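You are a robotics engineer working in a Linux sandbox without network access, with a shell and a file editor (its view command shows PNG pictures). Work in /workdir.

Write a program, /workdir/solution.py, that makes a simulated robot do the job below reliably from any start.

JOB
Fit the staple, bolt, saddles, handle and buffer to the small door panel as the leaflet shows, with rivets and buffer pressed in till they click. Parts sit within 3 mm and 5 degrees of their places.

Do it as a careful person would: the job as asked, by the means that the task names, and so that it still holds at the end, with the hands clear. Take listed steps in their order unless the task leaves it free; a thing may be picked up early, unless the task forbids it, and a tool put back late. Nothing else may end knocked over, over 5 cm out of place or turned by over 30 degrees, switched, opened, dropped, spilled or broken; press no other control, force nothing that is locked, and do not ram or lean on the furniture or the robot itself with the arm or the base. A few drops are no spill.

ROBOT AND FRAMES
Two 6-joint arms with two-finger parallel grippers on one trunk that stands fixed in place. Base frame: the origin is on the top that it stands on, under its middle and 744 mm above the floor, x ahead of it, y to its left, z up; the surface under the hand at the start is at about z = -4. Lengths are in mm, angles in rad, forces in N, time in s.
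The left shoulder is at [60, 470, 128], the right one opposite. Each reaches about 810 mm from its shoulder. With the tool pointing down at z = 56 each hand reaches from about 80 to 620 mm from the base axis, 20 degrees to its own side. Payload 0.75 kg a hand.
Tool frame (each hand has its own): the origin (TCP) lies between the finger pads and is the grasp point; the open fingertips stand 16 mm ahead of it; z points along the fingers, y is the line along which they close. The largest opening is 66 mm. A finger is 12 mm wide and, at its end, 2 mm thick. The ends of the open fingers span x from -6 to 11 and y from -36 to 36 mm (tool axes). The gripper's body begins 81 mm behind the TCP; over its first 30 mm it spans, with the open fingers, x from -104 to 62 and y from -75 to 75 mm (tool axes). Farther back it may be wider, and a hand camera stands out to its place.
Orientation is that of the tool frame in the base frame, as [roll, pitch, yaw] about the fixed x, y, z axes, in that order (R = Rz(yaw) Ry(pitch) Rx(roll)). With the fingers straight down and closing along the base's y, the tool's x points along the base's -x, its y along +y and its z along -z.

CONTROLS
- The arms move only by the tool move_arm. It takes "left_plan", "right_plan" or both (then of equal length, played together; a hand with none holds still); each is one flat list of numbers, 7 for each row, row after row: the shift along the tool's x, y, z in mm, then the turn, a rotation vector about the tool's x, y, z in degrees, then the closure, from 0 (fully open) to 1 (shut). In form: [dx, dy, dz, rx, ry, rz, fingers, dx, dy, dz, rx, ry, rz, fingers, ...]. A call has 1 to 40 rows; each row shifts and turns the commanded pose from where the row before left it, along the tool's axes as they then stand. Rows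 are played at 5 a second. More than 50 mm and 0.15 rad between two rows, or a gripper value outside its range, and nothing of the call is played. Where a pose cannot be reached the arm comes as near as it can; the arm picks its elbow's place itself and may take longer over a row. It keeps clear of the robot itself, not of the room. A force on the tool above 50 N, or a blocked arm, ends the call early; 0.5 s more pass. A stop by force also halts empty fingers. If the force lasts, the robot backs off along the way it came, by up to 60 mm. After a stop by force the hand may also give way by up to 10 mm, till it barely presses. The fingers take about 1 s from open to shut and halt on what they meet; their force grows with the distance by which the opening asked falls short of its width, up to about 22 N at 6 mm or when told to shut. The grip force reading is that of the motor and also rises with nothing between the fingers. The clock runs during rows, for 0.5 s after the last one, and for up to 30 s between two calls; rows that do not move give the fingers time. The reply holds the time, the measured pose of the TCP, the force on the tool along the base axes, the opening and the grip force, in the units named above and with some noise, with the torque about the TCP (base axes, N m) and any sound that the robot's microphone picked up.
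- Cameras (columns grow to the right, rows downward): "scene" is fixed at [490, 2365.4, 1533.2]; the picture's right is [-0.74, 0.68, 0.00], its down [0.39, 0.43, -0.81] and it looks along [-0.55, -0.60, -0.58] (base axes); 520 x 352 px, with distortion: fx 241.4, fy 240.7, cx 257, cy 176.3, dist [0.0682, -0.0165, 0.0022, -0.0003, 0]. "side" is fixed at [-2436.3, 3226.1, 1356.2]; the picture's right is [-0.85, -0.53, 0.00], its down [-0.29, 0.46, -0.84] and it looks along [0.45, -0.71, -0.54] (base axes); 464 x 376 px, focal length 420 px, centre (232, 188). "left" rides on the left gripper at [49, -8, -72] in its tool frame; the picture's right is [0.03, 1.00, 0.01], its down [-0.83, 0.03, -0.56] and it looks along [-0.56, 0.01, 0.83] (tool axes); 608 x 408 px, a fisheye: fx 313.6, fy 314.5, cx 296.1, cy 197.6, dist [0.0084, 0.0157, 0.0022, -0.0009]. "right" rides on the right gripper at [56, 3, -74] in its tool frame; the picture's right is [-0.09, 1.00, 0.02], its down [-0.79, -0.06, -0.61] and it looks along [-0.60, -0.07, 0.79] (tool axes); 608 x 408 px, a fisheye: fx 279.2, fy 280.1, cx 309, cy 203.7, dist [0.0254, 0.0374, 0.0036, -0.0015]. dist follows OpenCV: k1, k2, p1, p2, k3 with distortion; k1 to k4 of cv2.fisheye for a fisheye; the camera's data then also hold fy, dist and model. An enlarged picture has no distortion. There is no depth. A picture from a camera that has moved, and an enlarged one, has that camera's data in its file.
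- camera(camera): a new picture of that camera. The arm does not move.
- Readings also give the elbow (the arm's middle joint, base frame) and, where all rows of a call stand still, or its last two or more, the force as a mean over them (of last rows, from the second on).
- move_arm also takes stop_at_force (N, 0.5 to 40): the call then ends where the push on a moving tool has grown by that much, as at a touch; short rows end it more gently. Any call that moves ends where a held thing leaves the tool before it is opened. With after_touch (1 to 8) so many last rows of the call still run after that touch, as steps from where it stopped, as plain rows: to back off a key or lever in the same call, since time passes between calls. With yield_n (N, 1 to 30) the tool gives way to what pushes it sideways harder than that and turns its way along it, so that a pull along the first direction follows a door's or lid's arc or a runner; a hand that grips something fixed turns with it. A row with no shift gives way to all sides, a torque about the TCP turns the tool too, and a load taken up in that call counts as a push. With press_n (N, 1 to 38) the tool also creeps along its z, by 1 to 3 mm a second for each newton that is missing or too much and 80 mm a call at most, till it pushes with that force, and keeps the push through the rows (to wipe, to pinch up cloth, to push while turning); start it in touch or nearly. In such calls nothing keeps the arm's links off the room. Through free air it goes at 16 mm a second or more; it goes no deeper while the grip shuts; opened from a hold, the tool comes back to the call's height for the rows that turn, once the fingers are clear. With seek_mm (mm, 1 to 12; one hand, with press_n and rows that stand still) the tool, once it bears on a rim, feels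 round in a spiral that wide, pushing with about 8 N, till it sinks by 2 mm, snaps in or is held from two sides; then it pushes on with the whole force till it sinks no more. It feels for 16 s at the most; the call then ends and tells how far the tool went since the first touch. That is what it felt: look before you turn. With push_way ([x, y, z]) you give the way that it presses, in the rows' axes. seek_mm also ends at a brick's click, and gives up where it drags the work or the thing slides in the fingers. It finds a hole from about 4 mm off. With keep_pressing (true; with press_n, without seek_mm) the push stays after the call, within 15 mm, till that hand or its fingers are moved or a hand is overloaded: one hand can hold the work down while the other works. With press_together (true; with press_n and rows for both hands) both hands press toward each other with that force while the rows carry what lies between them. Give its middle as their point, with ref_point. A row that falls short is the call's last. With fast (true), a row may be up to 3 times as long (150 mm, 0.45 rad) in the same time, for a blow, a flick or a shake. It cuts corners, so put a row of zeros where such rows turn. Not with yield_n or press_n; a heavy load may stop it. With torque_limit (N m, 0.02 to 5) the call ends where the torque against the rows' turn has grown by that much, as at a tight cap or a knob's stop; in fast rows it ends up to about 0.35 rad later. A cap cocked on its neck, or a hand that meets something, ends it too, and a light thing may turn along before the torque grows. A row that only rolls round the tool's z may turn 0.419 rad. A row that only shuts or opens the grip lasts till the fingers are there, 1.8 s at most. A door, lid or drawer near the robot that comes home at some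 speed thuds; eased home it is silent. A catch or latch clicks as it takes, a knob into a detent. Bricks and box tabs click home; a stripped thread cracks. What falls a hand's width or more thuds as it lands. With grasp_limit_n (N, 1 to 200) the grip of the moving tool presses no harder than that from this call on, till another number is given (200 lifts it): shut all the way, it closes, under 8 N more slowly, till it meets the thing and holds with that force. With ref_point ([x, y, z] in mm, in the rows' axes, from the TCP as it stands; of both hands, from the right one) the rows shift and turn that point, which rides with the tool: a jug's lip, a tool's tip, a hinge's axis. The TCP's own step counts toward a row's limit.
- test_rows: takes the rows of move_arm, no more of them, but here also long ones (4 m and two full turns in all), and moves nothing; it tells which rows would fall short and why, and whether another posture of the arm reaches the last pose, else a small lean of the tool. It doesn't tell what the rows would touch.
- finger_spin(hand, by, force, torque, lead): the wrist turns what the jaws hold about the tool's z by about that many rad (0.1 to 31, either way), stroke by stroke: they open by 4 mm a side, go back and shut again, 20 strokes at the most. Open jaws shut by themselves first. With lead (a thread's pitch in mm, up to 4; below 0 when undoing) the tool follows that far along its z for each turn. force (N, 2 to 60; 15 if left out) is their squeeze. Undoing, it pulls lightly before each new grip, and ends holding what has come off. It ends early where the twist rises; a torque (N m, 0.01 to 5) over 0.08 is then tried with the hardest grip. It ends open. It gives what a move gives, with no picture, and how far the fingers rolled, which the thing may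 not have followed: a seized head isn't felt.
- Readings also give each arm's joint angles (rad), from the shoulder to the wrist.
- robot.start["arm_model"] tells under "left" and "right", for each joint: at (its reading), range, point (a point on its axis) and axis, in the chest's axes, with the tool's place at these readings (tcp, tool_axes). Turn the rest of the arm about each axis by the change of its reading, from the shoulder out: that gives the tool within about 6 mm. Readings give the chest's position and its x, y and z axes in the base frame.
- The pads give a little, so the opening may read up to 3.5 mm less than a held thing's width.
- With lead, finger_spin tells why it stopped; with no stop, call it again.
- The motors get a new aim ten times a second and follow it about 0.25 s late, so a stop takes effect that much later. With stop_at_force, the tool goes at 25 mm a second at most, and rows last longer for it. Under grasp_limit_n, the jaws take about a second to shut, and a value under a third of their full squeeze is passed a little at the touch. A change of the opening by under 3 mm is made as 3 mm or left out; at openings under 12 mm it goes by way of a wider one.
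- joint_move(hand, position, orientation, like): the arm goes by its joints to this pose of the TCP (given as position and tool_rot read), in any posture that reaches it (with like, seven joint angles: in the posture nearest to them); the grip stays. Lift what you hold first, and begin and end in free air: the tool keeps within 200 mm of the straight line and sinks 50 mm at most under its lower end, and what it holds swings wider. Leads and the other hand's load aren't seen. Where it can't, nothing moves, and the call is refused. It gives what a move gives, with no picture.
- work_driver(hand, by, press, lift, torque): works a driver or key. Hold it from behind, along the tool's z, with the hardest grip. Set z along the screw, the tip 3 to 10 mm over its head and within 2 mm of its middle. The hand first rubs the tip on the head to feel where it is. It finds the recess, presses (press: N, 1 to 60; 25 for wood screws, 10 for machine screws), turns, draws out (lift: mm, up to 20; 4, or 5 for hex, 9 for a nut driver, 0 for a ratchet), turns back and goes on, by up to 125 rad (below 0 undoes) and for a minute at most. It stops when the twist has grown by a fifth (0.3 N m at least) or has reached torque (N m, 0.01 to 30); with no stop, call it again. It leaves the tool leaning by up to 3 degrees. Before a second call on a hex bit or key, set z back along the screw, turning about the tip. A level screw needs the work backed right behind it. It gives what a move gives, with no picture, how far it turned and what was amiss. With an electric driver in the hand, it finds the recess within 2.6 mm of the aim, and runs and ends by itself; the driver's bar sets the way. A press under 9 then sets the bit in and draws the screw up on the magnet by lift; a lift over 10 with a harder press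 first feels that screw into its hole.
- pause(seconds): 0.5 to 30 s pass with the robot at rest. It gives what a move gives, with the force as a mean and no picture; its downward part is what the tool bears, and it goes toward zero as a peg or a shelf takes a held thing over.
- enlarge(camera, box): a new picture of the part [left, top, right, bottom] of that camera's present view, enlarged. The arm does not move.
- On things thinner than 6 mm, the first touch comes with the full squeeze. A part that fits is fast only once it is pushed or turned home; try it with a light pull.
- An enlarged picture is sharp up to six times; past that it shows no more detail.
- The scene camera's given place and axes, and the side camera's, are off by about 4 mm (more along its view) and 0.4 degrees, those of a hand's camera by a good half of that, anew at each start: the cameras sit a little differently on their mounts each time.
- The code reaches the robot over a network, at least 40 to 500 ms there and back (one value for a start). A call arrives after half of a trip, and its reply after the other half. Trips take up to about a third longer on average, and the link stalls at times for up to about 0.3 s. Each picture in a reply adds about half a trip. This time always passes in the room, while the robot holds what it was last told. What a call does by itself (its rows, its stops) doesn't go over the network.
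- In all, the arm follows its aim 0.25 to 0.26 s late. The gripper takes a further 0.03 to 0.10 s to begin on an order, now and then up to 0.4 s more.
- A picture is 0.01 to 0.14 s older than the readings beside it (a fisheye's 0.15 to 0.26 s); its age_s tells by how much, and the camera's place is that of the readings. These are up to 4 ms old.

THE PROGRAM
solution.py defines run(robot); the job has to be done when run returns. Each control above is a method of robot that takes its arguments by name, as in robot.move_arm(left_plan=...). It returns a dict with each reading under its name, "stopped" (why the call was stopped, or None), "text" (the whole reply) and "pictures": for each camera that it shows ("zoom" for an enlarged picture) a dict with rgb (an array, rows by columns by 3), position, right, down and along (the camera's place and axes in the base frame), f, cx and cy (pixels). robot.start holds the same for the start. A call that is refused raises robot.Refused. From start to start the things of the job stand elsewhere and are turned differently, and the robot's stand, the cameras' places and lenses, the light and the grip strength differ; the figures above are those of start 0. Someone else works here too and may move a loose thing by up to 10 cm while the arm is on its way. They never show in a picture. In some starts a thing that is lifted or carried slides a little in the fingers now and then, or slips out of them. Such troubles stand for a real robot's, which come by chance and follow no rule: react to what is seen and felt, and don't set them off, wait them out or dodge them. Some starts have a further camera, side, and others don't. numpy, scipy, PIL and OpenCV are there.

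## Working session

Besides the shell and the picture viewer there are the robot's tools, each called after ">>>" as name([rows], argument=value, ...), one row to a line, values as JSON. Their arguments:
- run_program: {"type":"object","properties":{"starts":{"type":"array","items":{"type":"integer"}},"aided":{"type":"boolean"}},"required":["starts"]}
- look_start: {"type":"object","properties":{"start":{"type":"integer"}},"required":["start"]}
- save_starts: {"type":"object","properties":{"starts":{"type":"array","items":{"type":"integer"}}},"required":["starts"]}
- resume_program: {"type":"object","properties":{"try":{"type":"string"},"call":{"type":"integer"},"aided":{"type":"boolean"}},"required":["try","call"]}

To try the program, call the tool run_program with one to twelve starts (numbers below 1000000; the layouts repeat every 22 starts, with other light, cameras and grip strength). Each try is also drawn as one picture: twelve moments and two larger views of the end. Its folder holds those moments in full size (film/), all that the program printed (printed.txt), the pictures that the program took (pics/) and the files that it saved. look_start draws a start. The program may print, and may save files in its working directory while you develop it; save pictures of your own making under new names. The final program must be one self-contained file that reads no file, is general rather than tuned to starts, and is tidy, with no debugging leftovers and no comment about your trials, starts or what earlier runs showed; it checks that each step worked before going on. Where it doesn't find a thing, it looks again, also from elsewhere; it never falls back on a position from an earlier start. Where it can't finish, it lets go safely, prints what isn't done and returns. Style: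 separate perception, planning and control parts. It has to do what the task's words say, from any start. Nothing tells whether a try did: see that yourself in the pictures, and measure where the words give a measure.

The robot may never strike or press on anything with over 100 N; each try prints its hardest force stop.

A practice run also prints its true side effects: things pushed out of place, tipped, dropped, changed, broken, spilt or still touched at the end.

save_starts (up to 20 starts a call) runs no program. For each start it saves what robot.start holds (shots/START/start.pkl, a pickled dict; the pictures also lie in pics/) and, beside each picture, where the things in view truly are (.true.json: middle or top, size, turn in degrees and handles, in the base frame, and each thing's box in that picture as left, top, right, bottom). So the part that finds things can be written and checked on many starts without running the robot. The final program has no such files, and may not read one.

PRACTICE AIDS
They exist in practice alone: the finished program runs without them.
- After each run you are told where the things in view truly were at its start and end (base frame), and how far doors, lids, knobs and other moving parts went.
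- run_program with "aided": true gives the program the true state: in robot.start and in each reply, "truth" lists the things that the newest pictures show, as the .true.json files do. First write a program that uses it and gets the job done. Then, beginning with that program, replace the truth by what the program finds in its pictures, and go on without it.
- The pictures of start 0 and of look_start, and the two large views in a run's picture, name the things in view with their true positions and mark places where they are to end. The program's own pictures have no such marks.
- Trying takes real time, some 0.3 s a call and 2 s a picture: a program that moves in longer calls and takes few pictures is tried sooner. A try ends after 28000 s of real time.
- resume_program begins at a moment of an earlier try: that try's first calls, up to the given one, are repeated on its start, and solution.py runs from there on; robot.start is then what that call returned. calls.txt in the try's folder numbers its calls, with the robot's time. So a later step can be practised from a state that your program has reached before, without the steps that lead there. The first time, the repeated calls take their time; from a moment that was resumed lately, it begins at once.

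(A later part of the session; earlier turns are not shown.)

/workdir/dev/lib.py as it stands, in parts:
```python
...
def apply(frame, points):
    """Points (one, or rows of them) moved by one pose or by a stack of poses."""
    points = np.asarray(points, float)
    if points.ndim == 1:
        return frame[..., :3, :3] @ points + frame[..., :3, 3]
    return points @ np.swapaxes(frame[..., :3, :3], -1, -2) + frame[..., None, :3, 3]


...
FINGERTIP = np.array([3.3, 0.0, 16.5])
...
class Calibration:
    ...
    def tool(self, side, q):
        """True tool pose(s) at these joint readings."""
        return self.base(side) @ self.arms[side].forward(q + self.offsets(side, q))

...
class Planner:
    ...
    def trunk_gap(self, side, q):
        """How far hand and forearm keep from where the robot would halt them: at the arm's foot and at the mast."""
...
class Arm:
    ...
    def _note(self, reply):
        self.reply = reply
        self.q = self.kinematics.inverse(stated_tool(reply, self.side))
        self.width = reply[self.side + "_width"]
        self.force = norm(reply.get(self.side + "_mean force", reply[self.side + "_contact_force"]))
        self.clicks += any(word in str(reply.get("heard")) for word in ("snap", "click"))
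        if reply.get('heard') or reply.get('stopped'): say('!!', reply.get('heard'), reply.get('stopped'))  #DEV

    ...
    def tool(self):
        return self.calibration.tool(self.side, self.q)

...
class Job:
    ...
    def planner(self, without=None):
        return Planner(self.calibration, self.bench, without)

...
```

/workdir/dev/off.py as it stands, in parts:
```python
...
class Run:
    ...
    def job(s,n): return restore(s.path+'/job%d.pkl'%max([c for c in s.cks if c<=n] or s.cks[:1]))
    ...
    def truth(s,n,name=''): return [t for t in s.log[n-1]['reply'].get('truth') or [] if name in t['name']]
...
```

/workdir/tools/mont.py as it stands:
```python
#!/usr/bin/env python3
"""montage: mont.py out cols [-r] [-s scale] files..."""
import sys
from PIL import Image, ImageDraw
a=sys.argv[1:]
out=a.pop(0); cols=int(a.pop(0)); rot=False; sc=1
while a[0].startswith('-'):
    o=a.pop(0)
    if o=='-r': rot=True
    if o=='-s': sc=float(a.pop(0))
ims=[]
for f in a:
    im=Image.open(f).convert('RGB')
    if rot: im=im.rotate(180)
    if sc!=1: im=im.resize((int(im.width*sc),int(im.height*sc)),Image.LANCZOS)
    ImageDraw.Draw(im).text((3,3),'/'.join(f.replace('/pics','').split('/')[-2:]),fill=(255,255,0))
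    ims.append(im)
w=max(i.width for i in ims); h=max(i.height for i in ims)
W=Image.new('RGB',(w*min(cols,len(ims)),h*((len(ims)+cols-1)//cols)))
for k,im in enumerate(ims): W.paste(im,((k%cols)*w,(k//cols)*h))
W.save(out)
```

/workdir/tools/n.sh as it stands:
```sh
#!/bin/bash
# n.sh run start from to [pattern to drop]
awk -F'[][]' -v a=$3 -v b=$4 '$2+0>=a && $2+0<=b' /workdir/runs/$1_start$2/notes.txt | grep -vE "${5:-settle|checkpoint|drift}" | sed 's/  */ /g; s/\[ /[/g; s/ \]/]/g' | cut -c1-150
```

>>> run_program(starts=[52,66,68,69,70,71,72,73,74,75,76,77], aided=true)

```text
start 52: the program ran to its end; ended at 1322 s after 625 calls; force stops 0; side effects: none; picture: runs/030_start52/film.png
truly, at the start (base frame, mm): wide-footed staple middle [161.0, -370.0, 13.0], turned -73.0 degrees; heavy hasp bolt middle [432.0, 306.0, 15.0], turned 94.0 degrees; bolt saddle middle [497.0, -339.0, 6.0], turned -128.0 degrees; bolt saddle middle [45.0, -169.0, 6.0], turned -136.0 degrees; pull handle middle [180.0, 282.0, 18.0], turned -120.0 degrees; brass rivet middle [490.0, -266.0, 3.0], turned -48.0 degrees; brass rivet middle [125.0, -75.0, 3.0], turned 124.0 degrees; brass rivet middle [406.0, -359.0, 3.0], turned 122.0 degrees; brass rivet middle [390.0, -313.0, 3.0], turned 36.0 degrees; brass rivet middle [518.0, -134.0, 3.0], turned 7.0 degrees; brass rivet middle [350.0, -216.0, 3.0], turned -109.0 degrees; rubber buffer middle [196.0, -215.0, 8.0], turned 35.0 degrees; hinge carton middle [162.0, 754.0, 7.0], turned -4.0 degrees
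truly, at the end (base frame, mm): wide-footed staple middle [311.0, -52.0, 44.0], turned 96.0 degrees; heavy hasp bolt middle [328.0, -56.0, 37.0], turned -83.0 degrees; bolt saddle middle [372.0, -99.0, 38.0], turned -83.0 degrees; bolt saddle middle [359.0, 17.0, 38.0], turned 97.0 degrees; pull handle middle [312.0, 100.0, 50.0], turned 97.0 degrees; brass rivet middle [308.0, -27.0, 26.0], turned 152.0 degrees; brass rivet middle [396.0, -97.0, 26.0], turned -38.0 degrees; rubber buffer middle [261.0, -108.0, 33.0], turned 171.0 degrees; small door panel middle [322.0, 11.0, 20.0], turned -84.0 degrees; hinge carton middle [162.0, 754.0, 7.0], turned -4.0 degrees
Setback: the rivet is no longer where it was
All parts are fitted, and the rivets and the buffer have clicked.

start 66: the program ran to its end; ended at 1277 s after 620 calls; force stops 0; side effects: none; picture: runs/030_start66/film.png
truly, at the start (base frame, mm): wide-footed staple middle [24.0, -176.0, 8.0], turned -69.0 degrees; heavy hasp bolt middle [416.0, 237.0, 14.0], turned 94.0 degrees; bolt saddle middle [279.0, -486.0, 2.0], turned -23.0 degrees; bolt saddle middle [398.0, -383.0, 2.0], turned -130.0 degrees; brass rivet middle [429.0, -195.0, 0.0], turned 36.0 degrees; brass rivet middle [213.0, -363.0, 0.0], turned -168.0 degrees; brass rivet middle [404.0, -265.0, 0.0], turned 146.0 degrees; brass rivet middle [546.0, -380.0, 0.0], turned 7.0 degrees; brass rivet middle [336.0, -313.0, 0.0], turned 21.0 degrees; brass rivet middle [446.0, -427.0, 0.0], turned 90.0 degrees; brass rivet middle [138.0, -82.0, 0.0], turned -107.0 degrees; rubber buffer middle [195.0, -282.0, 4.0], turned 107.0 degrees; hinge carton middle [297.0, 674.0, 4.0], turned -14.0 degrees; small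 door panel middle [315.0, -86.0, 15.0], turned -94.0 degrees
truly, at the end (base frame, mm): wide-footed staple middle [294.0, -141.0, 37.0], turned 86.0 degrees; heavy hasp bolt middle [308.0, -146.0, 30.0], turned -94.0 degrees; bolt saddle middle [340.0, -194.0, 31.0], turned 86.0 degrees; bolt saddle middle [348.0, -88.0, 31.0], turned -94.0 degrees; pull handle middle [321.0, -6.0, 42.0], turned -94.0 degrees; brass rivet middle [318.0, -192.0, 21.0], turned -24.0 degrees; brass rivet middle [293.0, -164.0, 21.0], turned -118.0 degrees; brass rivet middle [296.0, -118.0, 21.0], turned 144.0 degrees; brass rivet middle [362.0, -195.0, 21.0], turned -49.0 degrees; rubber buffer middle [240.0, -182.0, 26.0], turned 169.0 degrees; hinge carton middle [297.0, 674.0, 4.0], turned -14.0 degrees; small door panel middle [315.0, -87.0, 15.0], turned -94.0 degrees
Setback: the right arm fell short
All parts are fitted, and the rivets and the buffer have clicked.

start 68: the program ran to its end; ended at 1353 s after 619 calls; force stops 0; side effects: none; picture: runs/030_start68/film.png
truly, at the start (base frame, mm): wide-footed staple middle [261.0, -213.0, 4.0], turned -6.0 degrees; heavy hasp bolt middle [513.0, 385.0, -3.0], turned 126.0 degrees; bolt saddle middle [140.0, -362.0, -2.0], turned -101.0 degrees; bolt saddle middle [78.0, -145.0, -2.0], turned -140.0 degrees; brass rivet middle [455.0, -153.0, -5.0], turned -88.0 degrees; brass rivet middle [136.0, -286.0, -5.0], turned -173.0 degrees; brass rivet middle [408.0, -212.0, -5.0], turned 32.0 degrees; brass rivet middle [446.0, 17.0, -5.0], turned 126.0 degrees; brass rivet middle [199.0, -416.0, -5.0], turned 176.0 degrees; brass rivet middle [359.0, -259.0, -5.0], turned -11.0 degrees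; rubber buffer middle [425.0, -302.0, 0.0], turned -69.0 degrees; hinge carton middle [174.0, 723.0, 1.0], turned 173.0 degrees
truly, at the end (base frame, mm): wide-footed staple middle [280.0, -83.0, 32.0], turned 93.0 degrees; heavy hasp bolt middle [294.0, -87.0, 25.0], turned -87.0 degrees; bolt saddle middle [331.0, -127.0, 26.0], turned 94.0 degrees; bolt saddle middle [325.0, -24.0, 26.0], turned 94.0 degrees; pull handle middle [288.0, 52.0, 37.0], turned 93.0 degrees; brass rivet middle [310.0, -129.0, 16.0], turned 141.0 degrees; brass rivet middle [237.0, 49.0, 16.0], turned 118.0 degrees; rubber buffer middle [233.0, -129.0, 22.0], turned -52.0 degrees; small door panel middle [292.0, -27.0, 10.0], turned -87.0 degrees; hinge carton middle [174.0, 723.0, 1.0], turned 173.0 degrees
All parts are fitted, and the rivets and the buffer have clicked.

start 69: the program ran to its end; ended at 1120 s after 610 calls; force stops 0; side effects: none; picture: runs/030_start69/film.png
truly, at the start (base frame, mm): wide-footed staple middle [329.0, -250.0, 6.0], turned -10.0 degrees; heavy hasp bolt middle [409.0, 311.0, 7.0], turned -75.0 degrees; bolt saddle middle [420.0, 37.0, 0.0], turned 142.0 degrees; bolt saddle middle [436.0, -359.0, 0.0], turned 151.0 degrees; pull handle middle [251.0, 272.0, 11.0], turned 37.0 degrees; brass rivet middle [383.0, -226.0, -3.0], turned -127.0 degrees; brass rivet middle [398.0, -286.0, -3.0], turned -107.0 degrees; brass rivet middle [300.0, -392.0, -3.0], turned 82.0 degrees; brass rivet middle [306.0, -349.0, -3.0], turned -96.0 degrees; brass rivet middle [316.0, -521.0, -3.0], turned -173.0 degrees; brass rivet middle [350.0, -412.0, -3.0], turned -110.0 degrees; hinge carton middle [273.0, 738.0, 16.0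], turned -16.0 degrees
truly, at the end (base frame, mm): wide-footed staple middle [245.0, -75.0, 33.0], turned 84.0 degrees; heavy hasp bolt middle [259.0, -80.0, 27.0], turned -97.0 degrees; bolt saddle middle [288.0, -127.0, 28.0], turned 84.0 degrees; bolt saddle middle [300.0, -24.0, 28.0], turned -96.0 degrees; pull handle middle [276.0, 56.0, 39.0], turned -96.0 degrees; brass rivet middle [267.0, -125.0, 18.0], turned 179.0 degrees; brass rivet middle [243.0, -97.0, 18.0], turned -79.0 degrees; rubber buffer middle [192.0, -113.0, 23.0], turned -167.0 degrees; hinge carton middle [273.0, 738.0, 16.0], turned -16.0 degrees; small door panel middle [267.0, -22.0, 12.0], turned -96.0 degrees
Setback: the rivet is no longer where it was
All parts are fitted, and the rivets and the buffer have clicked.

start 70: the program ran to its end; ended at 1123 s after 658 calls; force stops 0; side effects: none; picture: runs/030_start70/film.png
truly, at the start (base frame, mm): wide-footed staple middle [273.0, -403.0, 3.0], turned -160.0 degrees; bolt saddle middle [484.0, -116.0, -3.0], turned 57.0 degrees; bolt saddle middle [403.0, -237.0, -3.0], turned -52.0 degrees; pull handle middle [291.0, 266.0, 8.0], turned -11.0 degrees; brass rivet middle [203.0, -170.0, -6.0], turned -86.0 degrees; brass rivet middle [238.0, -315.0, -6.0], turned 94.0 degrees; brass rivet middle [217.0, -99.0, -6.0], turned -94.0 degrees; brass rivet middle [501.0, -314.0, -6.0], turned -65.0 degrees; brass rivet middle [424.0, -156.0, -5.0], turned -144.0 degrees; brass rivet middle [386.0, -193.0, -5.0], turned 110.0 degrees; brass rivet middle [485.0, 137.0, -5.0], turned -73.0 degrees; brass rivet middle [167.0, -122.0, -5.0], turned 177.0 degrees; rubber buffer middle [504.0, -203.0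, -1.0], turned -10.0 degrees
truly, at the end (base frame, mm): wide-footed staple middle [320.0, -30.0, 31.0], turned -86.0 degrees; heavy hasp bolt middle [334.0, -33.0, 25.0], turned -86.0 degrees; bolt saddle middle [372.0, -75.0, 26.0], turned -86.0 degrees; bolt saddle middle [365.0, 29.0, 26.0], turned -86.0 degrees; pull handle middle [326.0, 105.0, 36.0], turned -86.0 degrees; brass rivet middle [318.0, -8.0, 15.0], turned 148.0 degrees; brass rivet middle [343.0, 28.0, 15.0], turned 179.0 degrees; brass rivet middle [386.0, 31.0, 15.0], turned -160.0 degrees; brass rivet middle [351.0, -77.0, 15.0], turned 163.0 degrees; brass rivet middle [394.0, -74.0, 15.0], turned -36.0 degrees; rubber buffer middle [273.0, -79.0, 21.0], turned -161.0 degrees; small door panel middle [332.0, 26.0, 10.0], turned -86.0 degrees
Setback: the staple is no longer where it was
Setback: the saddle is not in its seat
All parts are fitted, and the rivets and the buffer have clicked.

start 71: the program ran to its end; ended at 1298 s after 639 calls; force stops 1, the hardest at 52 N; side effects: none; picture: runs/030_start71/film.png
truly, at the start (base frame, mm): wide-footed staple middle [366.0, -347.0, 10.0], turned -113.0 degrees; heavy hasp bolt middle [427.0, 297.0, 10.0], turned -167.0 degrees; bolt saddle middle [80.0, -108.0, 4.0], turned 12.0 degrees; bolt saddle middle [515.0, -228.0, 4.0], turned -169.0 degrees; pull handle middle [112.0, 145.0, 15.0], turned -151.0 degrees; brass rivet middle [173.0, -102.0, 2.0], turned 79.0 degrees; brass rivet middle [459.0, -273.0, 2.0], turned 14.0 degrees; brass rivet middle [235.0, -277.0, 2.0], turned -32.0 degrees; brass rivet middle [481.0, -22.0, 2.0], turned 115.0 degrees; brass rivet middle [142.0, -257.0,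 2.0], turned 28.0 degrees; brass rivet middle [368.0, -227.0, 2.0], turned -62.0 degrees; brass rivet middle [421.0, -275.0, 2.0], turned -14.0 degrees; rubber buffer middle [404.0, -223.0, 6.0], turned -135.0 degrees; hinge carton middle [226.0, 730.0, 6.0], turned -8.0 degrees
truly, at the end (base frame, mm): wide-footed staple middle [314.0, -78.0, 38.0], turned 92.0 degrees; heavy hasp bolt middle [328.0, -83.0, 32.0], turned -88.0 degrees; bolt saddle middle [365.0, -124.0, 32.0], turned -88.0 degrees; bolt saddle middle [361.0, -20.0, 32.0], turned -88.0 degrees; pull handle middle [325.0, 57.0, 43.0], turned 92.0 degrees; brass rivet middle [343.0, -125.0, 22.0], turned 88.0 degrees; brass rivet middle [315.0, -100.0, 22.0], turned -65.0 degrees; brass rivet middle [376.0, 59.0, 22.0], turned 36.0 degrees; rubber buffer middle [266.0, -124.0, 28.0], turned 168.0 degrees; hinge carton middle [226.0, 730.0, 6.0], turned -8.0 degrees; small door panel middle [328.0, -22.0, 17.0], turned -88.0 degrees
Setback: the right arm stopped in row 8 (right hand): the force on the tool passed its limit at 52 N (the readings are from after the stop); the commanded pose is now the measured one
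Setback: the right arm stopped in row 8 (right hand): the held thing left the tool; the commanded pose is now the measured one
All parts are fitted, and the rivets and the buffer have clicked.

start 72: the program ran to its end; ended at 1094 s after 560 calls; force stops 0; side effects: none; picture: runs/030_start72/film.png
truly, at the start (base frame, mm): wide-footed staple middle [455.0, -334.0, 3.0], turned -131.0 degrees; heavy hasp bolt middle [302.0, 460.0, -4.0], turned -159.0 degrees; bolt saddle middle [137.0, -249.0, -3.0], turned 69.0 degrees; pull handle middle [226.0, 273.0, 8.0], turned 38.0 degrees; brass rivet middle [352.0, -281.0, -6.0], turned 115.0 degrees; brass rivet middle [178.0, -361.0, -6.0], turned 57.0 degrees; brass rivet middle [396.0, -214.0, -6.0], turned -128.0 degrees; brass rivet middle [296.0, -204.0, -6.0], turned -11.0 degrees; brass rivet middle [506.0, -380.0, -6.0], turned -53.0 degrees; brass rivet middle [408.0, -298.0, -6.0], turned 100.0 degrees; brass rivet middle [102.0, -133.0, -6.0], turned -11.0 degrees; brass rivet middle [414.0, -412.0, -6.0], turned 127.0 degrees; rubber buffer middle [357.0, -243.0, -1.0], turned -118.0 degrees; hinge carton middle [163.0, 742.0, -2.0], turned -8.0 degrees
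truly, at the end (base frame, mm): wide-footed staple middle [251.0, -70.0, 32.0], turned 92.0 degrees; heavy hasp bolt middle [265.0, -75.0, 26.0], turned -88.0 degrees; bolt saddle middle [303.0, -118.0, 26.0], turned 93.0 degrees; bolt saddle middle [299.0, -9.0, 26.0], turned 92.0 degrees; pull handle middle [262.0, 71.0, 38.0], turned -88.0 degrees; brass rivet middle [281.0, -119.0, 16.0], turned 170.0 degrees; brass rivet middle [249.0, -47.0, 16.0], turned -170.0 degrees; rubber buffer middle [200.0, -118.0, 22.0], turned 173.0 degrees; small door panel middle [265.0, -12.0, 10.0], turned -88.0 degrees; hinge carton middle [163.0, 742.0, -2.0], turned -8.0 degrees
All parts are fitted, and the rivets and the buffer have clicked.

start 73: the program ran to its end; ended at 1273 s after 655 calls; force stops 0; side effects: none; picture: runs/030_start73/film.png
truly, at the start (base frame, mm): wide-footed staple middle [440.0, -276.0, 7.0], turned -71.0 degrees; heavy hasp bolt middle [412.0, 294.0, 3.0], turned 118.0 degrees; bolt saddle middle [169.0, -296.0, 1.0], turned 79.0 degrees; bolt saddle middle [537.0, -371.0, 1.0], turned -119.0 degrees; pull handle middle [183.0, 222.0, 12.0], turned 1.0 degrees; brass rivet middle [184.0, -176.0, -1.0], turned -15.0 degrees; brass rivet middle [324.0, -405.0, -1.0], turned 91.0 degrees; brass rivet middle [439.0, -358.0, -1.0], turned -80.0 degrees; brass rivet middle [349.0, -453.0, -1.0], turned 143.0 degrees; brass rivet middle [413.0, -221.0, -1.0], turned -100.0 degrees; brass rivet middle [469.0, -76.0, -1.0], turned 82.0 degrees; brass rivet middle [139.0, -132.0, -1.0], turned 161.0 degrees; brass rivet middle [121.0, -329.0, -1.0], turned 15.0 degrees; rubber buffer middle [224.0, -434.0, 3.0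], turned 126.0 degrees; hinge carton middle [180.0, 727.0, 4.0], turned -6.0 degrees; small door panel middle [306.0, -22.0, 14.0], turned -86.0 degrees
truly, at the end (base frame, mm): wide-footed staple middle [296.0, -77.0, 35.0], turned 94.0 degrees; heavy hasp bolt middle [309.0, -81.0, 29.0], turned -86.0 degrees; bolt saddle middle [340.0, -18.0, 29.0], turned -86.0 degrees; bolt saddle middle [347.0, -121.0, 29.0], turned 93.0 degrees; pull handle middle [302.0, 56.0, 40.0], turned -86.0 degrees; brass rivet middle [368.0, -120.0, 19.0], turned -42.0 degrees; brass rivet middle [318.0, -20.0, 19.0], turned 168.0 degrees; brass rivet middle [294.0, -55.0, 19.0], turned 177.0 degrees; brass rivet middle [325.0, -123.0, 19.0], turned 109.0 degrees; rubber buffer middle [249.0, -125.0, 25.0], turned -161.0 degrees; small door panel middle [307.0, -22.0, 14.0], turned -86.0 degrees; hinge carton middle [180.0, 727.0, 4.0], turned -6.0 degrees
Setback: the right arm fell short
All parts are fitted, and the rivets and the buffer have clicked.

start 74: the program ran to its end; ended at 1310 s after 654 calls; force stops 0; side effects: none; picture: runs/030_start74/film.png
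truly, at the start (base frame, mm): wide-footed staple middle [161.0, -370.0, 13.0], turned -73.0 degrees; heavy hasp bolt middle [432.0, 306.0, 15.0], turned 94.0 degrees; bolt saddle middle [497.0, -340.0, 6.0], turned -128.0 degrees; pull handle middle [180.0, 282.0, 18.0], turned -120.0 degrees; brass rivet middle [126.0, -76.0, 3.0], turned 124.0 degrees; brass rivet middle [406.0, -361.0, 3.0], turned 123.0 degrees; brass rivet middle [389.0, -316.0, 3.0], turned -16.0 degrees; brass rivet middle [403.0, -273.0, 3.0], turned -29.0 degrees; brass rivet middle [515.0, -133.0, 3.0], turned -45.0 degrees; brass rivet middle [448.0, -204.0, 3.0], turned -45.0 degrees; brass rivet middle [350.0, -215.0, 3.0], turned -161.0 degrees; rubber buffer middle [196.0, -215.0, 8.0], turned 35.0 degrees
truly, at the end (base frame, mm): wide-footed staple middle [311.0, -53.0, 44.0], turned 96.0 degrees; heavy hasp bolt middle [327.0, -57.0, 37.0], turned -84.0 degrees; bolt saddle middle [372.0, -100.0, 38.0], turned -84.0 degrees; bolt saddle middle [359.0, 16.0, 38.0], turned 96.0 degrees; pull handle middle [312.0, 99.0, 50.0], turned 96.0 degrees; brass rivet middle [309.0, -28.0, 26.0], turned 170.0 degrees; brass rivet middle [348.0, -103.0, 26.0], turned 170.0 degrees; rubber buffer middle [261.0, -108.0, 33.0], turned 142.0 degrees; small door panel middle [322.0, 10.0, 20.0], turned -84.0 degrees; hinge carton middle [163.0, 754.0, 7.0], turned -4.0 degrees
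All parts are fitted, and the rivets and the buffer have clicked.

start 75: the program ran to its end; ended at 1222 s after 645 calls; force stops 0; side effects: none; picture: runs/030_start75/film.png
truly, at the start (base frame, mm): wide-footed staple middle [368.0, -280.0, 9.0], turned -26.0 degrees; heavy hasp bolt middle [380.0, 296.0, 6.0], turned -1.0 degrees; bolt saddle middle [226.0, -506.0, 3.0], turned -177.0 degrees; brass rivet middle [234.0, -222.0, 0.0], turned -55.0 degrees; brass rivet middle [277.0, -224.0, 0.0], turned -47.0 degrees; brass rivet middle [397.0, -196.0, 0.0], turned -44.0 degrees; brass rivet middle [375.0, -141.0, 0.0], turned 157.0 degrees; brass rivet middle [356.0, -226.0, 1.0], turned 165.0 degrees; brass rivet middle [341.0, -490.0, 1.0], turned 27.0 degrees; brass rivet middle [205.0, -312.0, 1.0], turned 108.0 degrees; rubber buffer middle [249.0, -393.0, 5.0], turned 149.0 degrees; hinge carton middle [251.0, 730.0, 5.0], turned -17.0 degrees
truly, at the end (base frame, mm): wide-footed staple middle [216.0, -85.0, 38.0], turned 83.0 degrees; heavy hasp bolt middle [229.0, -92.0, 32.0], turned -97.0 degrees; bolt saddle middle [260.0, -140.0, 32.0], turned -97.0 degrees; bolt saddle middle [273.0, -33.0, 32.0], turned 83.0 degrees; pull handle middle [248.0, 51.0, 44.0], turned 83.0 degrees; brass rivet middle [213.0, -108.0, 22.0], turned -83.0 degrees; brass rivet middle [238.0, -138.0, 22.0], turned 159.0 degrees; rubber buffer middle [159.0, -125.0, 28.0], turned -152.0 degrees; hinge carton middle [251.0, 730.0, 5.0], turned -17.0 degrees; small door panel middle [239.0, -30.0, 16.0], turned -97.0 degrees; door leaflet middle [545.0, -59.0, 138.0], turned -96.0 degrees
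Setback: the right arm stopped in row 11 (right hand): the held thing left the tool; the commanded pose is now the measured one
Setback: the right arm stopped in row 17 (right hand): the held thing left the tool; the commanded pose is now the measured one
All parts are fitted, and the rivets and the buffer have clicked.

start 76: the program ran to its end; ended at 1294 s after 670 calls; force stops 0; side effects: none; picture: runs/030_start76/film.png
truly, at the start (base frame, mm): wide-footed staple middle [97.0, -205.0, 3.0], turned 46.0 degrees; heavy hasp bolt middle [367.0, 418.0, -2.0], turned -125.0 degrees; bolt saddle middle [341.0, -416.0, -3.0], turned -13.0 degrees; pull handle middle [191.0, 397.0, 9.0], turned -17.0 degrees; brass rivet middle [381.0, -203.0, -5.0], turned -119.0 degrees; brass rivet middle [336.0, -227.0, -5.0], turned -169.0 degrees; brass rivet middle [188.0, -213.0, -6.0], turned -44.0 degrees; brass rivet middle [332.0, -174.0, -5.0], turned -89.0 degrees; brass rivet middle [321.0, -333.0, -5.0], turned 89.0 degrees; brass rivet middle [231.0, -154.0, -5.0], turned -97.0 degrees; brass rivet middle [265.0, -158.0, -5.0], turned -178.0 degrees; brass rivet middle [179.0, -336.0, -5.0], turned 66.0 degrees; rubber buffer middle [513.0, -310.0, -1.0], turned 5.0 degrees; door leaflet middle [549.0, 103.0, 118.0], turned -90.0 degrees
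truly, at the end (base frame, mm): wide-footed staple middle [253.0, -29.0, 32.0], turned 97.0 degrees; heavy hasp bolt middle [268.0, -33.0, 26.0], turned -83.0 degrees; bolt saddle middle [297.0, 35.0, 27.0], turned -84.0 degrees; bolt saddle middle [309.0, -73.0, 27.0], turned -83.0 degrees; pull handle middle [254.0, 112.0, 38.0], turned 96.0 degrees; brass rivet middle [255.0, -52.0, 16.0], turned -90.0 degrees; brass rivet middle [286.0, -75.0, 16.0], turned -150.0 degrees; rubber buffer middle [206.0, -80.0, 22.0], turned -149.0 degrees; door leaflet middle [549.0, 103.0, 118.0], turned -90.0 degrees; small door panel middle [263.0, 30.0, 10.0], turned -84.0 degrees
Setback: the left arm stopped in row 5 (left hand): the held thing left the tool; the commanded pose is now the measured one
Setback: the left arm stopped in row 7 (left hand): the held thing left the tool; the commanded pose is now the measured one
Setback: the grip on the rivet failed
All parts are fitted, and the rivets and the buffer have clicked.

start 77: the program ran to its end; ended at 1135 s after 583 calls; force stops 0; side effects: none; picture: runs/030_start77/film.png
truly, at the start (base frame, mm): wide-footed staple middle [90.0, -279.0, 7.0], turned -26.0 degrees; heavy hasp bolt middle [490.0, 271.0, 3.0], turned 81.0 degrees; bolt saddle middle [438.0, -288.0, 1.0], turned -133.0 degrees; bolt saddle middle [354.0, -426.0, 1.0], turned -98.0 degrees; pull handle middle [236.0, 328.0, 12.0], turned -112.0 degrees; brass rivet middle [351.0, -362.0, -2.0], turned 174.0 degrees; brass rivet middle [482.0, -176.0, -2.0], turned -77.0 degrees; brass rivet middle [498.0, -119.0, -2.0], turned 101.0 degrees; brass rivet middle [191.0, 36.0, -2.0], turned -175.0 degrees; brass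 rivet middle [133.0, -10.0, -2.0], turned -133.0 degrees; brass rivet middle [547.0, -311.0, -2.0], turned -29.0 degrees; brass rivet middle [383.0, -320.0, -2.0], turned -86.0 degrees; rubber buffer middle [159.0, -126.0, 3.0], turned -54.0 degrees; hinge carton middle [344.0, 723.0, 2.0], turned 164.0 degrees; small door panel middle [336.0, -37.0, 13.0], turned -96.0 degrees
truly, at the end (base frame, mm): wide-footed staple middle [314.0, -90.0, 35.0], turned 84.0 degrees; heavy hasp bolt middle [328.0, -97.0, 29.0], turned -96.0 degrees; bolt saddle middle [359.0, -144.0, 29.0], turned -97.0 degrees; bolt saddle middle [370.0, -38.0, 29.0], turned -96.0 degrees; pull handle middle [345.0, 45.0, 41.0], turned 84.0 degrees; brass rivet middle [381.0, -146.0, 19.0], turned -52.0 degrees; brass rivet middle [294.0, 50.0, 19.0], turned 128.0 degrees; brass rivet middle [348.0, -36.0, 19.0], turned 150.0 degrees; brass rivet middle [337.0, -142.0, 19.0], turned 156.0 degrees; brass rivet middle [312.0, -113.0, 19.0], turned -84.0 degrees; rubber buffer middle [259.0, -130.0, 25.0], turned -176.0 degrees; hinge carton middle [344.0, 723.0, 2.0], turned 164.0 degrees; small door panel middle [337.0, -36.0, 13.0], turned -96.0 degrees
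All parts are fitted, and the rivets and the buffer have clicked.
```

```bash
cd /workdir && for s in 71 66 73 70 76; do echo "== $s"; grep -n -B9 -A6 SETBACK runs/030_start$s/notes.txt | grep -vE "settle|checkpoint|drift" | sed 's/  */ /g; s/\[ /[/g; s/ \]/]/g' | cut -c1-170; done
```

```text
== 71
154-[265] seated saddle [-0.18 0.08 -0.34 0.06 -0.13 -0.43] 0.58 0.67 0.92
157-[268] seated saddle [0.27 -0.02 0.47 -0.05 -0.23 1.15] 0.96 0.66 0.91
159-[268] move rivet 7 right True 6.0 [145.18 -254.54 -0.31] grip 2 to [342.94 -17.41 31.08] leeway 0
160-[271] pick moved [0.45 1.34 0.12] 1.5 0.56 1.0 0.61
162-[279] !! None stopped in row 8 (right hand): the force on the tool passed its limit at 52 N (the readings are from after the stop); the commanded pose is now the meas
163:[279] SETBACK the right arm stopped in row 8 (right hand): the force on the tool passed its limit at 52 N (the readings are from after the stop); the commanded pose i
165-[283] overview 0 right ['rivet']
166-[284] suspect rivet [147.03 -253.35 -0.31] 0.64 ('rivet', (0.44), (1.0), False_)
167-[288] examined rivet [146.22 -254.52 0.87] tilt 80 gap 1.1 0.57 0.73
169-[288] move rivet 7 right True 8.4 [146.25 -254.56 -0.2] grip 4 to [342.94 -17.41 31.08] leeway 0
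170-[290] pick moved [-0.48 1.39 0.25] 1.6 0.56 1.0 0.57
172-[294] at grip [0.06 1.32 1.46] [-10.07, -13.05, 29.1]
173-[297] shut 8.9 10.3 [1.12 0.67 1.23] 7
174-[299] !! None stopped in row 8 (right hand): the held thing left the tool; the commanded pose is now the measured one
175:[299] SETBACK the right arm stopped in row 8 (right hand): the held thing left the tool; the commanded pose is now the measured one
177-[303] overview 0 right ['rivet']
178-[304] suspect rivet [135.59 -174.07 -0.32] 0.63 ('rivet', (0.59), (1.0), True_)
180-[304] move rivet 7 right True 8.5 [135.77 -173.7 -0.3] grip 6 to [342.94 -17.41 31.08] leeway 0
181-[306] pick moved [-0.62 -1.18 0.02] 1.4 0.56 1.0 0.59
== 66
307-[511] seated rivet [0.32 0.09 1.36 0.11 0.25 0.] 1.42 0.8 1.05
310-[514] seated handle [-0.21 0.12 0.13 0.06 -0.23 -0.06] 0.44 0.84 1.09
312-[514] move rivet 12 right False 18.5 [210.4 -364.84 -0.18] grip 10 to [402.86 -384.95 0.77] leeway 3
313-[516] pick moved [-0.03 0.1 0.17] 0.3 0.74 0.87 0.76
315:[520] SETBACK the right arm fell short
317-[524] overview 0 right ['rivet']
318-[525] suspect rivet [209.77 -365.68 -0.43] 0.66 ('rivet', (0.81), (1.0), True_)
320-[525] move rivet 12 right False 19.9 [209.69 -365. -0.38] grip 92 to [402.86 -384.95 0.77] leeway 0
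321-[527] pick moved [0.34 0.37 0.23] 0.6 0.69 1.0 0.81
== 73
217-[374] down [0.11 -0.07 0.42] -1 10.6 [-0.64, -0.4, 1.0]
220-[378] seated rivet [-0.09 -0.37 1.2 0.27 0.06 0.02] 1.29 0.64 0.82
223-[381] seated saddle [-0.25 -0.26 -0.24 -0.01 -0.08 -0.05] 0.45 0.68 0.85
225-[381] move rivet 9 right False 13.5 [123.6 -328.05 -1.7] grip 24 to [438.56 -374.61 -0.64] leeway 0
226:[382] SETBACK the right arm fell short
230-[386] seated rivet [-0.03 -0.17 1. -0.23 0.67 -0.01] 1.08 0.8 0.99
== 70
21-[60] suspect rivet [447.73 279.37 -5.95] 0.52 None
22-[61] suspect rivet [373.22 329.6 -5.95] 0.51 None
23-[62] suspect rivet [357.24 281.34 -5.9] 0.47 None
24-[63] suspect rivet [487.89 136.52 -5.95] 0.46 ('rivet', (0.71), (1.0), True_)
25-[68] examined rivet [424.44 -158.45 -6.28] tilt 78 gap -0.4 0.73 0.98
26-[70] overview 4 right ['saddle']
27-[71] suspect saddle [484.22 -119.19 -3.34] 0.68 ('saddle', (0.77), (1.0), True_)
29-[71] move staple 0 right True 0.9 [273.03 -404.49 2.45] grip 13 to [320.65 -32.57 18.41] leeway 0
30:[73] SETBACK the staple is no longer where it was
32-[76] overview 0 right ['staple']
33-[77] suspect staple [218.07 -369.39 2.45] 0.8 ('staple', (0.78), (1.0), True_)
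35-[77] move staple 0 right True 1.8 [218.11 -369.11 2.7] grip 2 to [320.65 -32.57 18.41] leeway 0
36-[79] pick moved [0.6 -0.1 -0.05] 0.7 0.84 0.54 0.78
--
144-[257] seated saddle [0.84 2.83 0.6 2.84 -1.16 1.7] 4.11 0.51 0.76
147-[260] seated saddle [1.23 2.47 0.07 3.18 -0.27 1.8] 3.77 0.46 0.71
150-[264] seated saddle [-0.37 -0.13 0.05 0.09 0.08 1.05] 0.88 0.62 0.87
151:[264] SETBACK the saddle is not in its seat
155-[268] seated saddle [-0.4 -0.16 0.06 0.05 0.06 1.07] 0.93 0.6 0.85
157-[268] move saddle 5 right True 3.8 [373.2 -75.01 25.52] grip 2 to [372.64 -77.55 18.41] leeway 0
== 76
90-[186] !! snap None
91-[186] press 5 4.9 [0.7 1.27 -0.16] 1
93-[188] move bolt 3 left True 0.9 [371.43 417.39 -1.87] grip 8 to [302.81 -24.34 25.89] leeway 0
94-[190] pick moved [0.18 0.17 -0.02] 0.7 0.69 0.82 0.72
96-[193] at grip [-0.78 0.54 -0.22] [0.22, -0.29, 0.99]
97-[194] shut 28.9 29.4 [-0.91 0.61 -0.94] 2
98-[195] !! None stopped in row 5 (left hand): the held thing left the tool; the commanded pose is now the measured one
99:[195] SETBACK the left arm stopped in row 5 (left hand): the held thing left the tool; the commanded pose is now the measured one
101-[199] overview 0 left ['bolt']
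102-[200] suspect bolt [366.58 418.1 -0.14] 0.69 ('bolt', (0.68), (1.0), False_)
103-[201] suspect bolt [365.54 418.83 -0.57] 0.67 ('bolt', (0.68), (1.0), False_)
104-[202] suspect bolt [500.05 68.33 -10.95] 0.47 ('bolt', (0.36), (1.0), False_)
105-[203] suspect bolt [501.3 215.52 -15.42] 0.42 None
--
283-[475] shut 9.2 10.8 [-2.3 0.88 -0.26] 13
284-[478] held [0.93 0.2 -0.82 -0.08 -0.72 0.09] 0.72 9.2
286-[482] move rivet 11 left True 3.1 [100. 120. -5.42] grip 6 to [307.71 116.79 27.08] leeway 0
287-[485] pick moved [0.26 -1.47 0.13] 1.5 0.63 1.0 0.56
289-[489] at grip [0. 0.01 0.79] [0.26, 1.57, 7.61]
290-[490] shut 9.2 10.8 [0.3 0.11 0.79] 10
291-[492] !! thud stopped in row 7 (left hand): the held thing left the tool; the commanded pose is now the measured one
292:[492] SETBACK the left arm stopped in row 7 (left hand): the held thing left the tool; the commanded pose is now the measured one
296-[497] seated rivet [-2.7 0.77 0.37 0.04 -0.26 0.] 2.85 0.28 -0.38
--
332-[550] seated handle [0.04 -0.18 0.14 0. -0.01 0.19] 0.41 0.78 1.03
334-[550] move rivet 12 right False 56.8 [249.77 -6.15 30.69] grip 104 to [358.53 -154.51 -3.37] leeway 0
335-[553] pick moved [-0.01 0.15 -0.05] 0.2 0.75 0.8 0.6
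337-[560] at grip [-0.22 0.35 -2.48] [-0.41, 0.24, 1.59]
338-[561] shut 0.0 4.9 [-1.77 1.18 -1.26] 3
339:[562] SETBACK the grip on the rivet failed
343-[569] seated rivet [-0.46 -3.1 -0.27 0.09 -3.26 0.02] 3.23 0.27 -0.42
```

```bash
cd /workdir && cat dev/off.py dev/devlog.py; ls dev tools
```

```text
"""offline access to a run that has checkpoints"""
import sys,glob,time; sys.path.insert(0,'/workdir/dev')
import lib
exec(open('/workdir/dev/devjob.py').read(),lib.__dict__)
from data import *
from lib import restore,tw
class Run:
    def __init__(s,r,k):
        s.path='/workdir/runs/%03d_start%d'%(r,k); s.L,s.Z=load(s.path); s.log=s.L['log']
        s.cks=sorted(int(re.findall(r'job(\d+)',f)[0]) for f in glob.glob(s.path+'/job*.pkl')); s.cal=s.job(9999).calibration if s.cks else None
    def job(s,n): return restore(s.path+'/job%d.pkl'%max([c for c in s.cks if c<=n] or s.cks[:1]))
    def __getitem__(s,n):
        e=[e for e in s.Z if e['n']==n][0]; cal=s.cal
        side=e['args']['camera']; pic=dict(e['pic'],rgb=rgb(e))
        q=cal.arms[side].inverse(stated_camera(pic)@invert(cal.mounts[side]))
        p=Photo(pic,side,q,e['last'][side+'_width'],cal); p.e=e; return p
    def truth(s,n,name=''): return [t for t in s.log[n-1]['reply'].get('truth') or [] if name in t['name']]
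    def q(s,n,side): return s.cal.arms[side].inverse(stated_tool(s.log[n-1]['last'],side))
    def notes(s,pat): return [(int(l[1:l.index(']')]),l[l.index(']')+1:].strip()) for l in open(s.path+'/notes.txt') if l[0]=='[' and re.search(pat,l)]
def nums(l): return [float(x) for x in re.findall(r'-?\d+\.?\d*(?:e-?\d+)?',l)]
"""development only: records all calls, pictures' data and truth"""
import pickle,time,numpy as np
np.set_printoptions(precision=2,suppress=True,linewidth=170)
class Rec:
    def __init__(s,robot):
        s._r=robot; s.start=robot.start; s.Refused=robot.Refused; s.log=[]; s.t0=time.time(); s.last=robot.start; s.extra={}; s.truth=robot.start.get('truth'); s.spent=0
    def __getattr__(s,name):
        def f(**k):
            t=time.time(); r=getattr(s._r,name)(**k); s.spent+=time.time()-t
            if 'left_position' in r: s.last=r
            e={a:b for a,b in r.items() if a!='pictures'}
            e['pictures']={c:{a:b for a,b in p.items() if a!='rgb'} for c,p in r.get('pictures',{}).items()}
            s.truth=r.get('truth')
            s.log.append(dict(n=len(s.log)+1,name=name,args=k,reply=e,wall=time.time()-s.t0,last={a:b for a,b in s.last.items() if a not in('pictures','truth','arm_model')}))
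            return r
        return f
    def save(s):
        pickle.dump(dict(log=s.log,start=s.start,extra=s.extra),open('log.pkl','wb'))
dev:
__pycache__
base0.py
bench0.pkl
bench1.pkl
bench10.pkl
bench11.pkl
bench2.pkl
bench3.pkl
bench4.pkl
bench5.pkl
bench6.pkl
bench7.pkl
bench8.pkl
bench9.pkl
c0.py
cal1.py
cal2.py
cal3.py
cal4.py
data.py
devjob.py
devlog.py
fr1.py
fr2.py
lib.py
logs.py
measure.py
off.py
probe_body.py
stats.py
t_bench.py
t_body.py
t_cal.py
t_cal2.py
t_cal3.py
t_cmd.py
t_crop.py
t_drift.py
t_exam.py
t_exam2.py
t_fail.py
t_held.py
t_plan.py
t_seated.py
t_seed.py
t_short.py
t_sup.py
x_cal.py
x_ctl.py
x_ctl2.py
x_ctl3.py
x_ctl4.py
x_go.py
x_pick.py
x_press.py
x_survey.py

tools:
build.py
ed.py
mont.py
n.sh
```

```bash
cd /workdir && export OMP_NUM_THREADS=1 && cat > /tmp/a.py <<'E'
import sys; sys.path.insert(0,'/workdir/dev')
from off import *
def show(r,k,a,b,side='right'):
    R=Run(r,k); J=R.job(a); P=J.planner()
    for e in R.log[a-1:b]:
        q=R.q(e['n'],side); T=R.cal.tool(side,q)
        print(e['n'],e['name'],len(e['args'].get(side+'_plan',[]))//7,apply(T,FINGERTIP).round(1),q.round(2),'trunk %.1f'%P.trunk_gap(side,q),e['last'][side+'_contact_force'],e['reply'].get('text','')[:260].replace('\n',' ') if ('reach' in e['reply'].get('text','') or e['reply'].get('stopped')) else '')
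    print('level',J.bench.level)
show(30,71,269,281)
show(30,71,289,299)
show(30,66,515,521)
show(30,73,380,384)
E
python3 /tmp/a.py; tools/n.sh 030 71 268 280 checkpoint; ls runs/030_start71/v027* runs/030_start71/v028*
```

```text
269 move_arm 40 [ 140.4 -256.5   39.3] [ 1.79 -0.35  2.72 -0.98  0.81 -1.23] trunk 16.7 [-0.3, 2.4, 0.5] 
270 move_arm 1 [ 140.4 -256.5   39.3] [ 1.79 -0.35  2.72 -0.98  0.81 -1.23] trunk 16.7 [-0.4, 2.3, 0.2] 
271 enlarge 0 [ 140.4 -256.5   39.3] [ 1.79 -0.35  2.72 -0.98  0.81 -1.23] trunk 16.7 [-0.4, 2.3, 0.2] 
272 move_arm 5 [ 141.6 -258.3   23. ] [ 1.78 -0.28  2.74 -1.03  0.76 -1.17] trunk 12.5 [0.3, 1.1, 1.4] 
273 move_arm 4 [ 141.9 -257.7   12.5] [ 1.77 -0.23  2.75 -1.08  0.72 -1.09] trunk 13.5 [-0.3, 0.6, 1.8] 
274 move_arm 3 [ 140.7 -254.    15.3] [ 1.78 -0.24  2.74 -1.09  0.72 -1.08] trunk 16.3 [0.7, 1.2, -1.2] 
275 move_arm 3 [ 141.1 -258.1   12.9] [ 1.78 -0.23  2.75 -1.08  0.72 -1.08] trunk 13.7 [0.6, 0.5, 0.5] 
276 move_arm 3 [ 141.4 -256.4   13. ] [ 1.78 -0.23  2.75 -1.09  0.72 -1.08] trunk 14.4 [-0.5, -1.6, -1.0] 
277 move_arm 3 [ 140.9 -254.2   15.1] [ 1.77 -0.24  2.75 -1.08  0.71 -1.09] trunk 15.7 [-0.8, 0.5, -1.6] 
278 move_arm 3 [ 140.9 -255.3   14.3] [ 1.77 -0.24  2.75 -1.08  0.71 -1.09] trunk 15.0 [-0.3, 0.3, 0.6] 
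279 move_arm 8 [ 140.6 -255.3    0.3] [ 1.79 -0.16  2.76 -1.19  0.68 -0.94] trunk 16.1 [-1.0, 1.7, 2.5] t: 559.4 left_position: [299.6, 386.9, 232.1] left_tool_rot: [3.131, 0.401, 1.567] left_contact_force: [0.0, -0.2, 1.3] left_mean force: [2.31, -0.09, 0.33] left_ft_torque: [0.04, -0.01, 0.03] left_width: 65.9 left_grasp_force: 0.0 left_joint angles: [0.021, -
280 move_arm 5 [ 140.4 -255.    35.1] [ 1.79 -0.32  2.72 -0.99  0.8  -1.22] trunk 18.2 [-0.3, 0.6, -1.8] 
281 joint_move 0 [ 140.3 -254.6   35.9] [ 1.79 -0.32  2.72 -0.99  0.8  -1.2 ] trunk 19.2 [-0.5, 0.4, 0.7] 
level -4.263390181541556
289 move_arm 40 [ 141.2 -255.6   38.7] [ 1.72 -0.35  2.69 -0.88  0.79 -1.37] trunk 18.9 [-0.2, 1.6, -0.6] 
290 enlarge 0 [ 141.2 -255.6   38.7] [ 1.72 -0.35  2.69 -0.88  0.79 -1.37] trunk 18.9 [-0.2, 1.6, -0.6] 
291 move_arm 5 [ 141.3 -256.8   23.1] [ 1.69 -0.3   2.7  -0.88  0.72 -1.37] trunk 16.5 [-0.9, 0.5, 0.9] 
292 move_arm 4 [ 139.7 -255.5   13.2] [ 1.7  -0.25  2.72 -0.93  0.68 -1.3 ] trunk 14.9 [-0.1, 0.1, 0.7] 
293 move_arm 3 [ 140.2 -255.6   13.3] [ 1.7  -0.25  2.72 -0.94  0.68 -1.3 ] trunk 14.9 [-0.6, 0.6, -0.7] 
294 move_arm 8 [ 140.8 -254.4    0. ] [ 1.69 -0.19  2.74 -1.03  0.62 -1.18] trunk 15.0 [-9.7, -13.4, 30.4] 
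295 move_arm 3 [ 140.8 -254.5    0.1] [ 1.7  -0.19  2.74 -1.04  0.63 -1.16] trunk 15.0 [-6.0, -10.7, 21.4] 
296 move_arm 3 [ 140.9 -254.9   -0. ] [ 1.7  -0.19  2.74 -1.04  0.63 -1.18] trunk 14.0 [-1.7, -2.7, 7.8] 
297 move_arm 2 [ 141.9 -255.1   -0.2] [ 1.69 -0.19  2.74 -1.04  0.63 -1.18] trunk 14.2 [0.3, -1.2, 4.9] 
298 move_arm 6 [ 140.7 -254.3   40.1] [ 1.69 -0.36  2.68 -0.83  0.78 -1.45] trunk 17.9 [0.2, 0.4, -1.5] 
299 move_arm 29 [ 181.1 -174.5   69.1] [ 1.58 -0.14  2.39 -0.94  0.81 -0.53] trunk 102.8 [0.5, -2.4, -0.1] t: 611.5 left_position: [299.6, 386.9, 232.1] left_tool_rot: [3.131, 0.401, 1.567] left_contact_force: [-0.2, -0.5, -0.3] left_ft_torque: [0.04, 0.01, 0.01] left_width: 65.9 left_grasp_force: 0.0 left_joint angles: [0.021, -0.4, 0.0, 2.011, 0.401, 1.517, -1.56
level -4.263390181541556
515 move_arm 23 [ 210.2 -367.4   41.5] [ 1.   -0.46  2.67 -0.38  0.92  0.11] trunk 25.9 [1.7, 2.2, -0.1] 
516 enlarge 0 [ 210.2 -367.4   41.5] [ 1.   -0.46  2.67 -0.38  0.92  0.11] trunk 25.9 [1.7, 2.2, -0.1] 
517 move_arm 5 [ 208.2 -369.3   23.9] [ 1.01 -0.4   2.71 -0.41  0.85  0.17] trunk 11.6 [0.4, 1.7, 1.5] 
518 move_arm 4 [ 208.6 -368.7   14. ] [ 1.01 -0.37  2.73 -0.43  0.79  0.2 ] trunk 3.0 [-0.5, -0.5, 1.3] 
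519 move_arm 3 [ 209.3 -368.7   13.3] [ 1.01 -0.37  2.73 -0.43  0.79  0.19] trunk 2.7 [0.7, 0.1, 0.7] 
520 move_arm 8 [ 210.1 -368.2    5.7] [ 1.   -0.33  2.74 -0.45  0.75  0.21] trunk -1.9 [-0.7, -0.2, 1.6] t: 1076.8 left_position: [300.1, 390.2, 232.8] left_tool_rot: [3.131, 0.401, 1.573] left_contact_force: [1.3, -0.4, 1.3] left_ft_torque: [0.01, 0.01, 0.0] left_width: 65.5 left_grasp_force: 0.0 left_joint angles: [0.007, -0.4, 0.0, 2.005, 0.4, 1.524, -1.576] l
521 move_arm 4 [ 208.9 -371.1   33.3] [ 1.01 -0.44  2.69 -0.39  0.89  0.13] trunk 19.3 [0.8, 0.5, -2.5] 
level -4.40921961786551
380 enlarge 0 [ 363.3 -123.8  131.3] [0.78 0.52 1.11 0.11 1.7  0.81] trunk 327.7 [3.2, 1.8, 0.8] 
381 enlarge 0 [ 363.3 -123.8  131.3] [0.78 0.52 1.11 0.11 1.7  0.81] trunk 327.7 [3.2, 1.8, 0.8] 
382 move_arm 29 [ 118.2 -324.8   39.8] [ 0.84 -0.16  2.48  0.22  1.28 -2.6 ] trunk 14.2 [1.4, 1.6, -0.5] t: 753.3 left_position: [299.3, 390.0, 231.7] left_tool_rot: [3.138, 0.398, 1.569] left_contact_force: [1.7, 0.2, -0.4] left_ft_torque: [0.02, -0.08, 0.03] left_width: 65.9 left_grasp_force: 0.1 left_joint angles: [0.01, -0.396, 0.0, 2.007, 0.398, 1.527, -1.58
383 joint_move 0 [ 118.1 -325.    39.8] [ 0.84 -0.16  2.48  0.22  1.28 -2.6 ] trunk 14.0 [1.1, 0.6, 0.1] 
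384 move_arm 15 [ 356.1 -108.1  127.2] [ 1.03  0.35  1.41 -0.34  1.35 -1.68] trunk 231.1 [-1.4, -2.8, -1.4] 
level -5.691110915091411
[268] drift right [-0.03 0.77 0.08] 0.76 0.69
[268] drift left [0.28 1.06 -1.28] 0.55 1.0
[268] seated saddle [0.27 -0.02 0.47 -0.05 -0.23 1.15] 0.96 0.66 0.91
[268] move rivet 7 right True 6.0 [145.18 -254.54 -0.31] grip 2 to [342.94 -17.41 31.08] leeway 0
[271] pick moved [0.45 1.34 0.12] 1.5 0.56 1.0 0.61
[278] settle 6 [0.05 0.35 0.55]
[279] !! None stopped in row 8 (right hand): the force on the tool passed its limit at 52 N (the readings are from after the stop); the commanded pose
[279] SETBACK the right arm stopped in row 8 (right hand): the force on the tool passed its limit at 52 N (the readings are from after the stop); the 
runs/030_start71/v0271_pick.jpg
runs/030_start71/v0284_study.jpg
runs/030_start71/v0288_exam0.jpg
runs/030_start71/v0288_exam1.jpg
```

```bash
cd /workdir && python3 tools/mont.py /tmp/m.jpg 4 -s 0.6 runs/030_start71/v0271_pick.jpg runs/030_start71/v0284_study.jpg runs/030_start71/v0288_exam0.jpg runs/030_start71/v0288_exam1.jpg; cat > /tmp/a.py <<'E'
import sys; sys.path.insert(0,'/workdir/dev')
from off import *
for k,n in ((66,520),(73,382)):
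    t=Run(30,k).log[n-1]['reply']['text']; print([l for l in t.split('\n') if 'reach' in l])
R=Run(30,71); print([(t['centre']) for t in R.truth(271,'rivet')])
E
OMP_NUM_THREADS=1 python3 /tmp/a.py
```

```text
["right hand out of reach, approached as far as the arm can: row 4 (row 4: the arm would meet the robot's body; short by 3.0 mm and 0.0 rad)"]
["right hand out of reach, approached as far as the arm can: row 25 (row 25: the arm would meet the robot's body; short by 6.0 mm and 0.052 rad)"]
[[173.0, -102.0, 2.0], [313.0, -55.0, 22.0], [315.0, -100.0, 22.0], [481.0, -22.0, 2.0], [142.0, -257.0, 2.0], [368.0, -227.0, 2.0], [382.0, -18.0, 23.0]]
```

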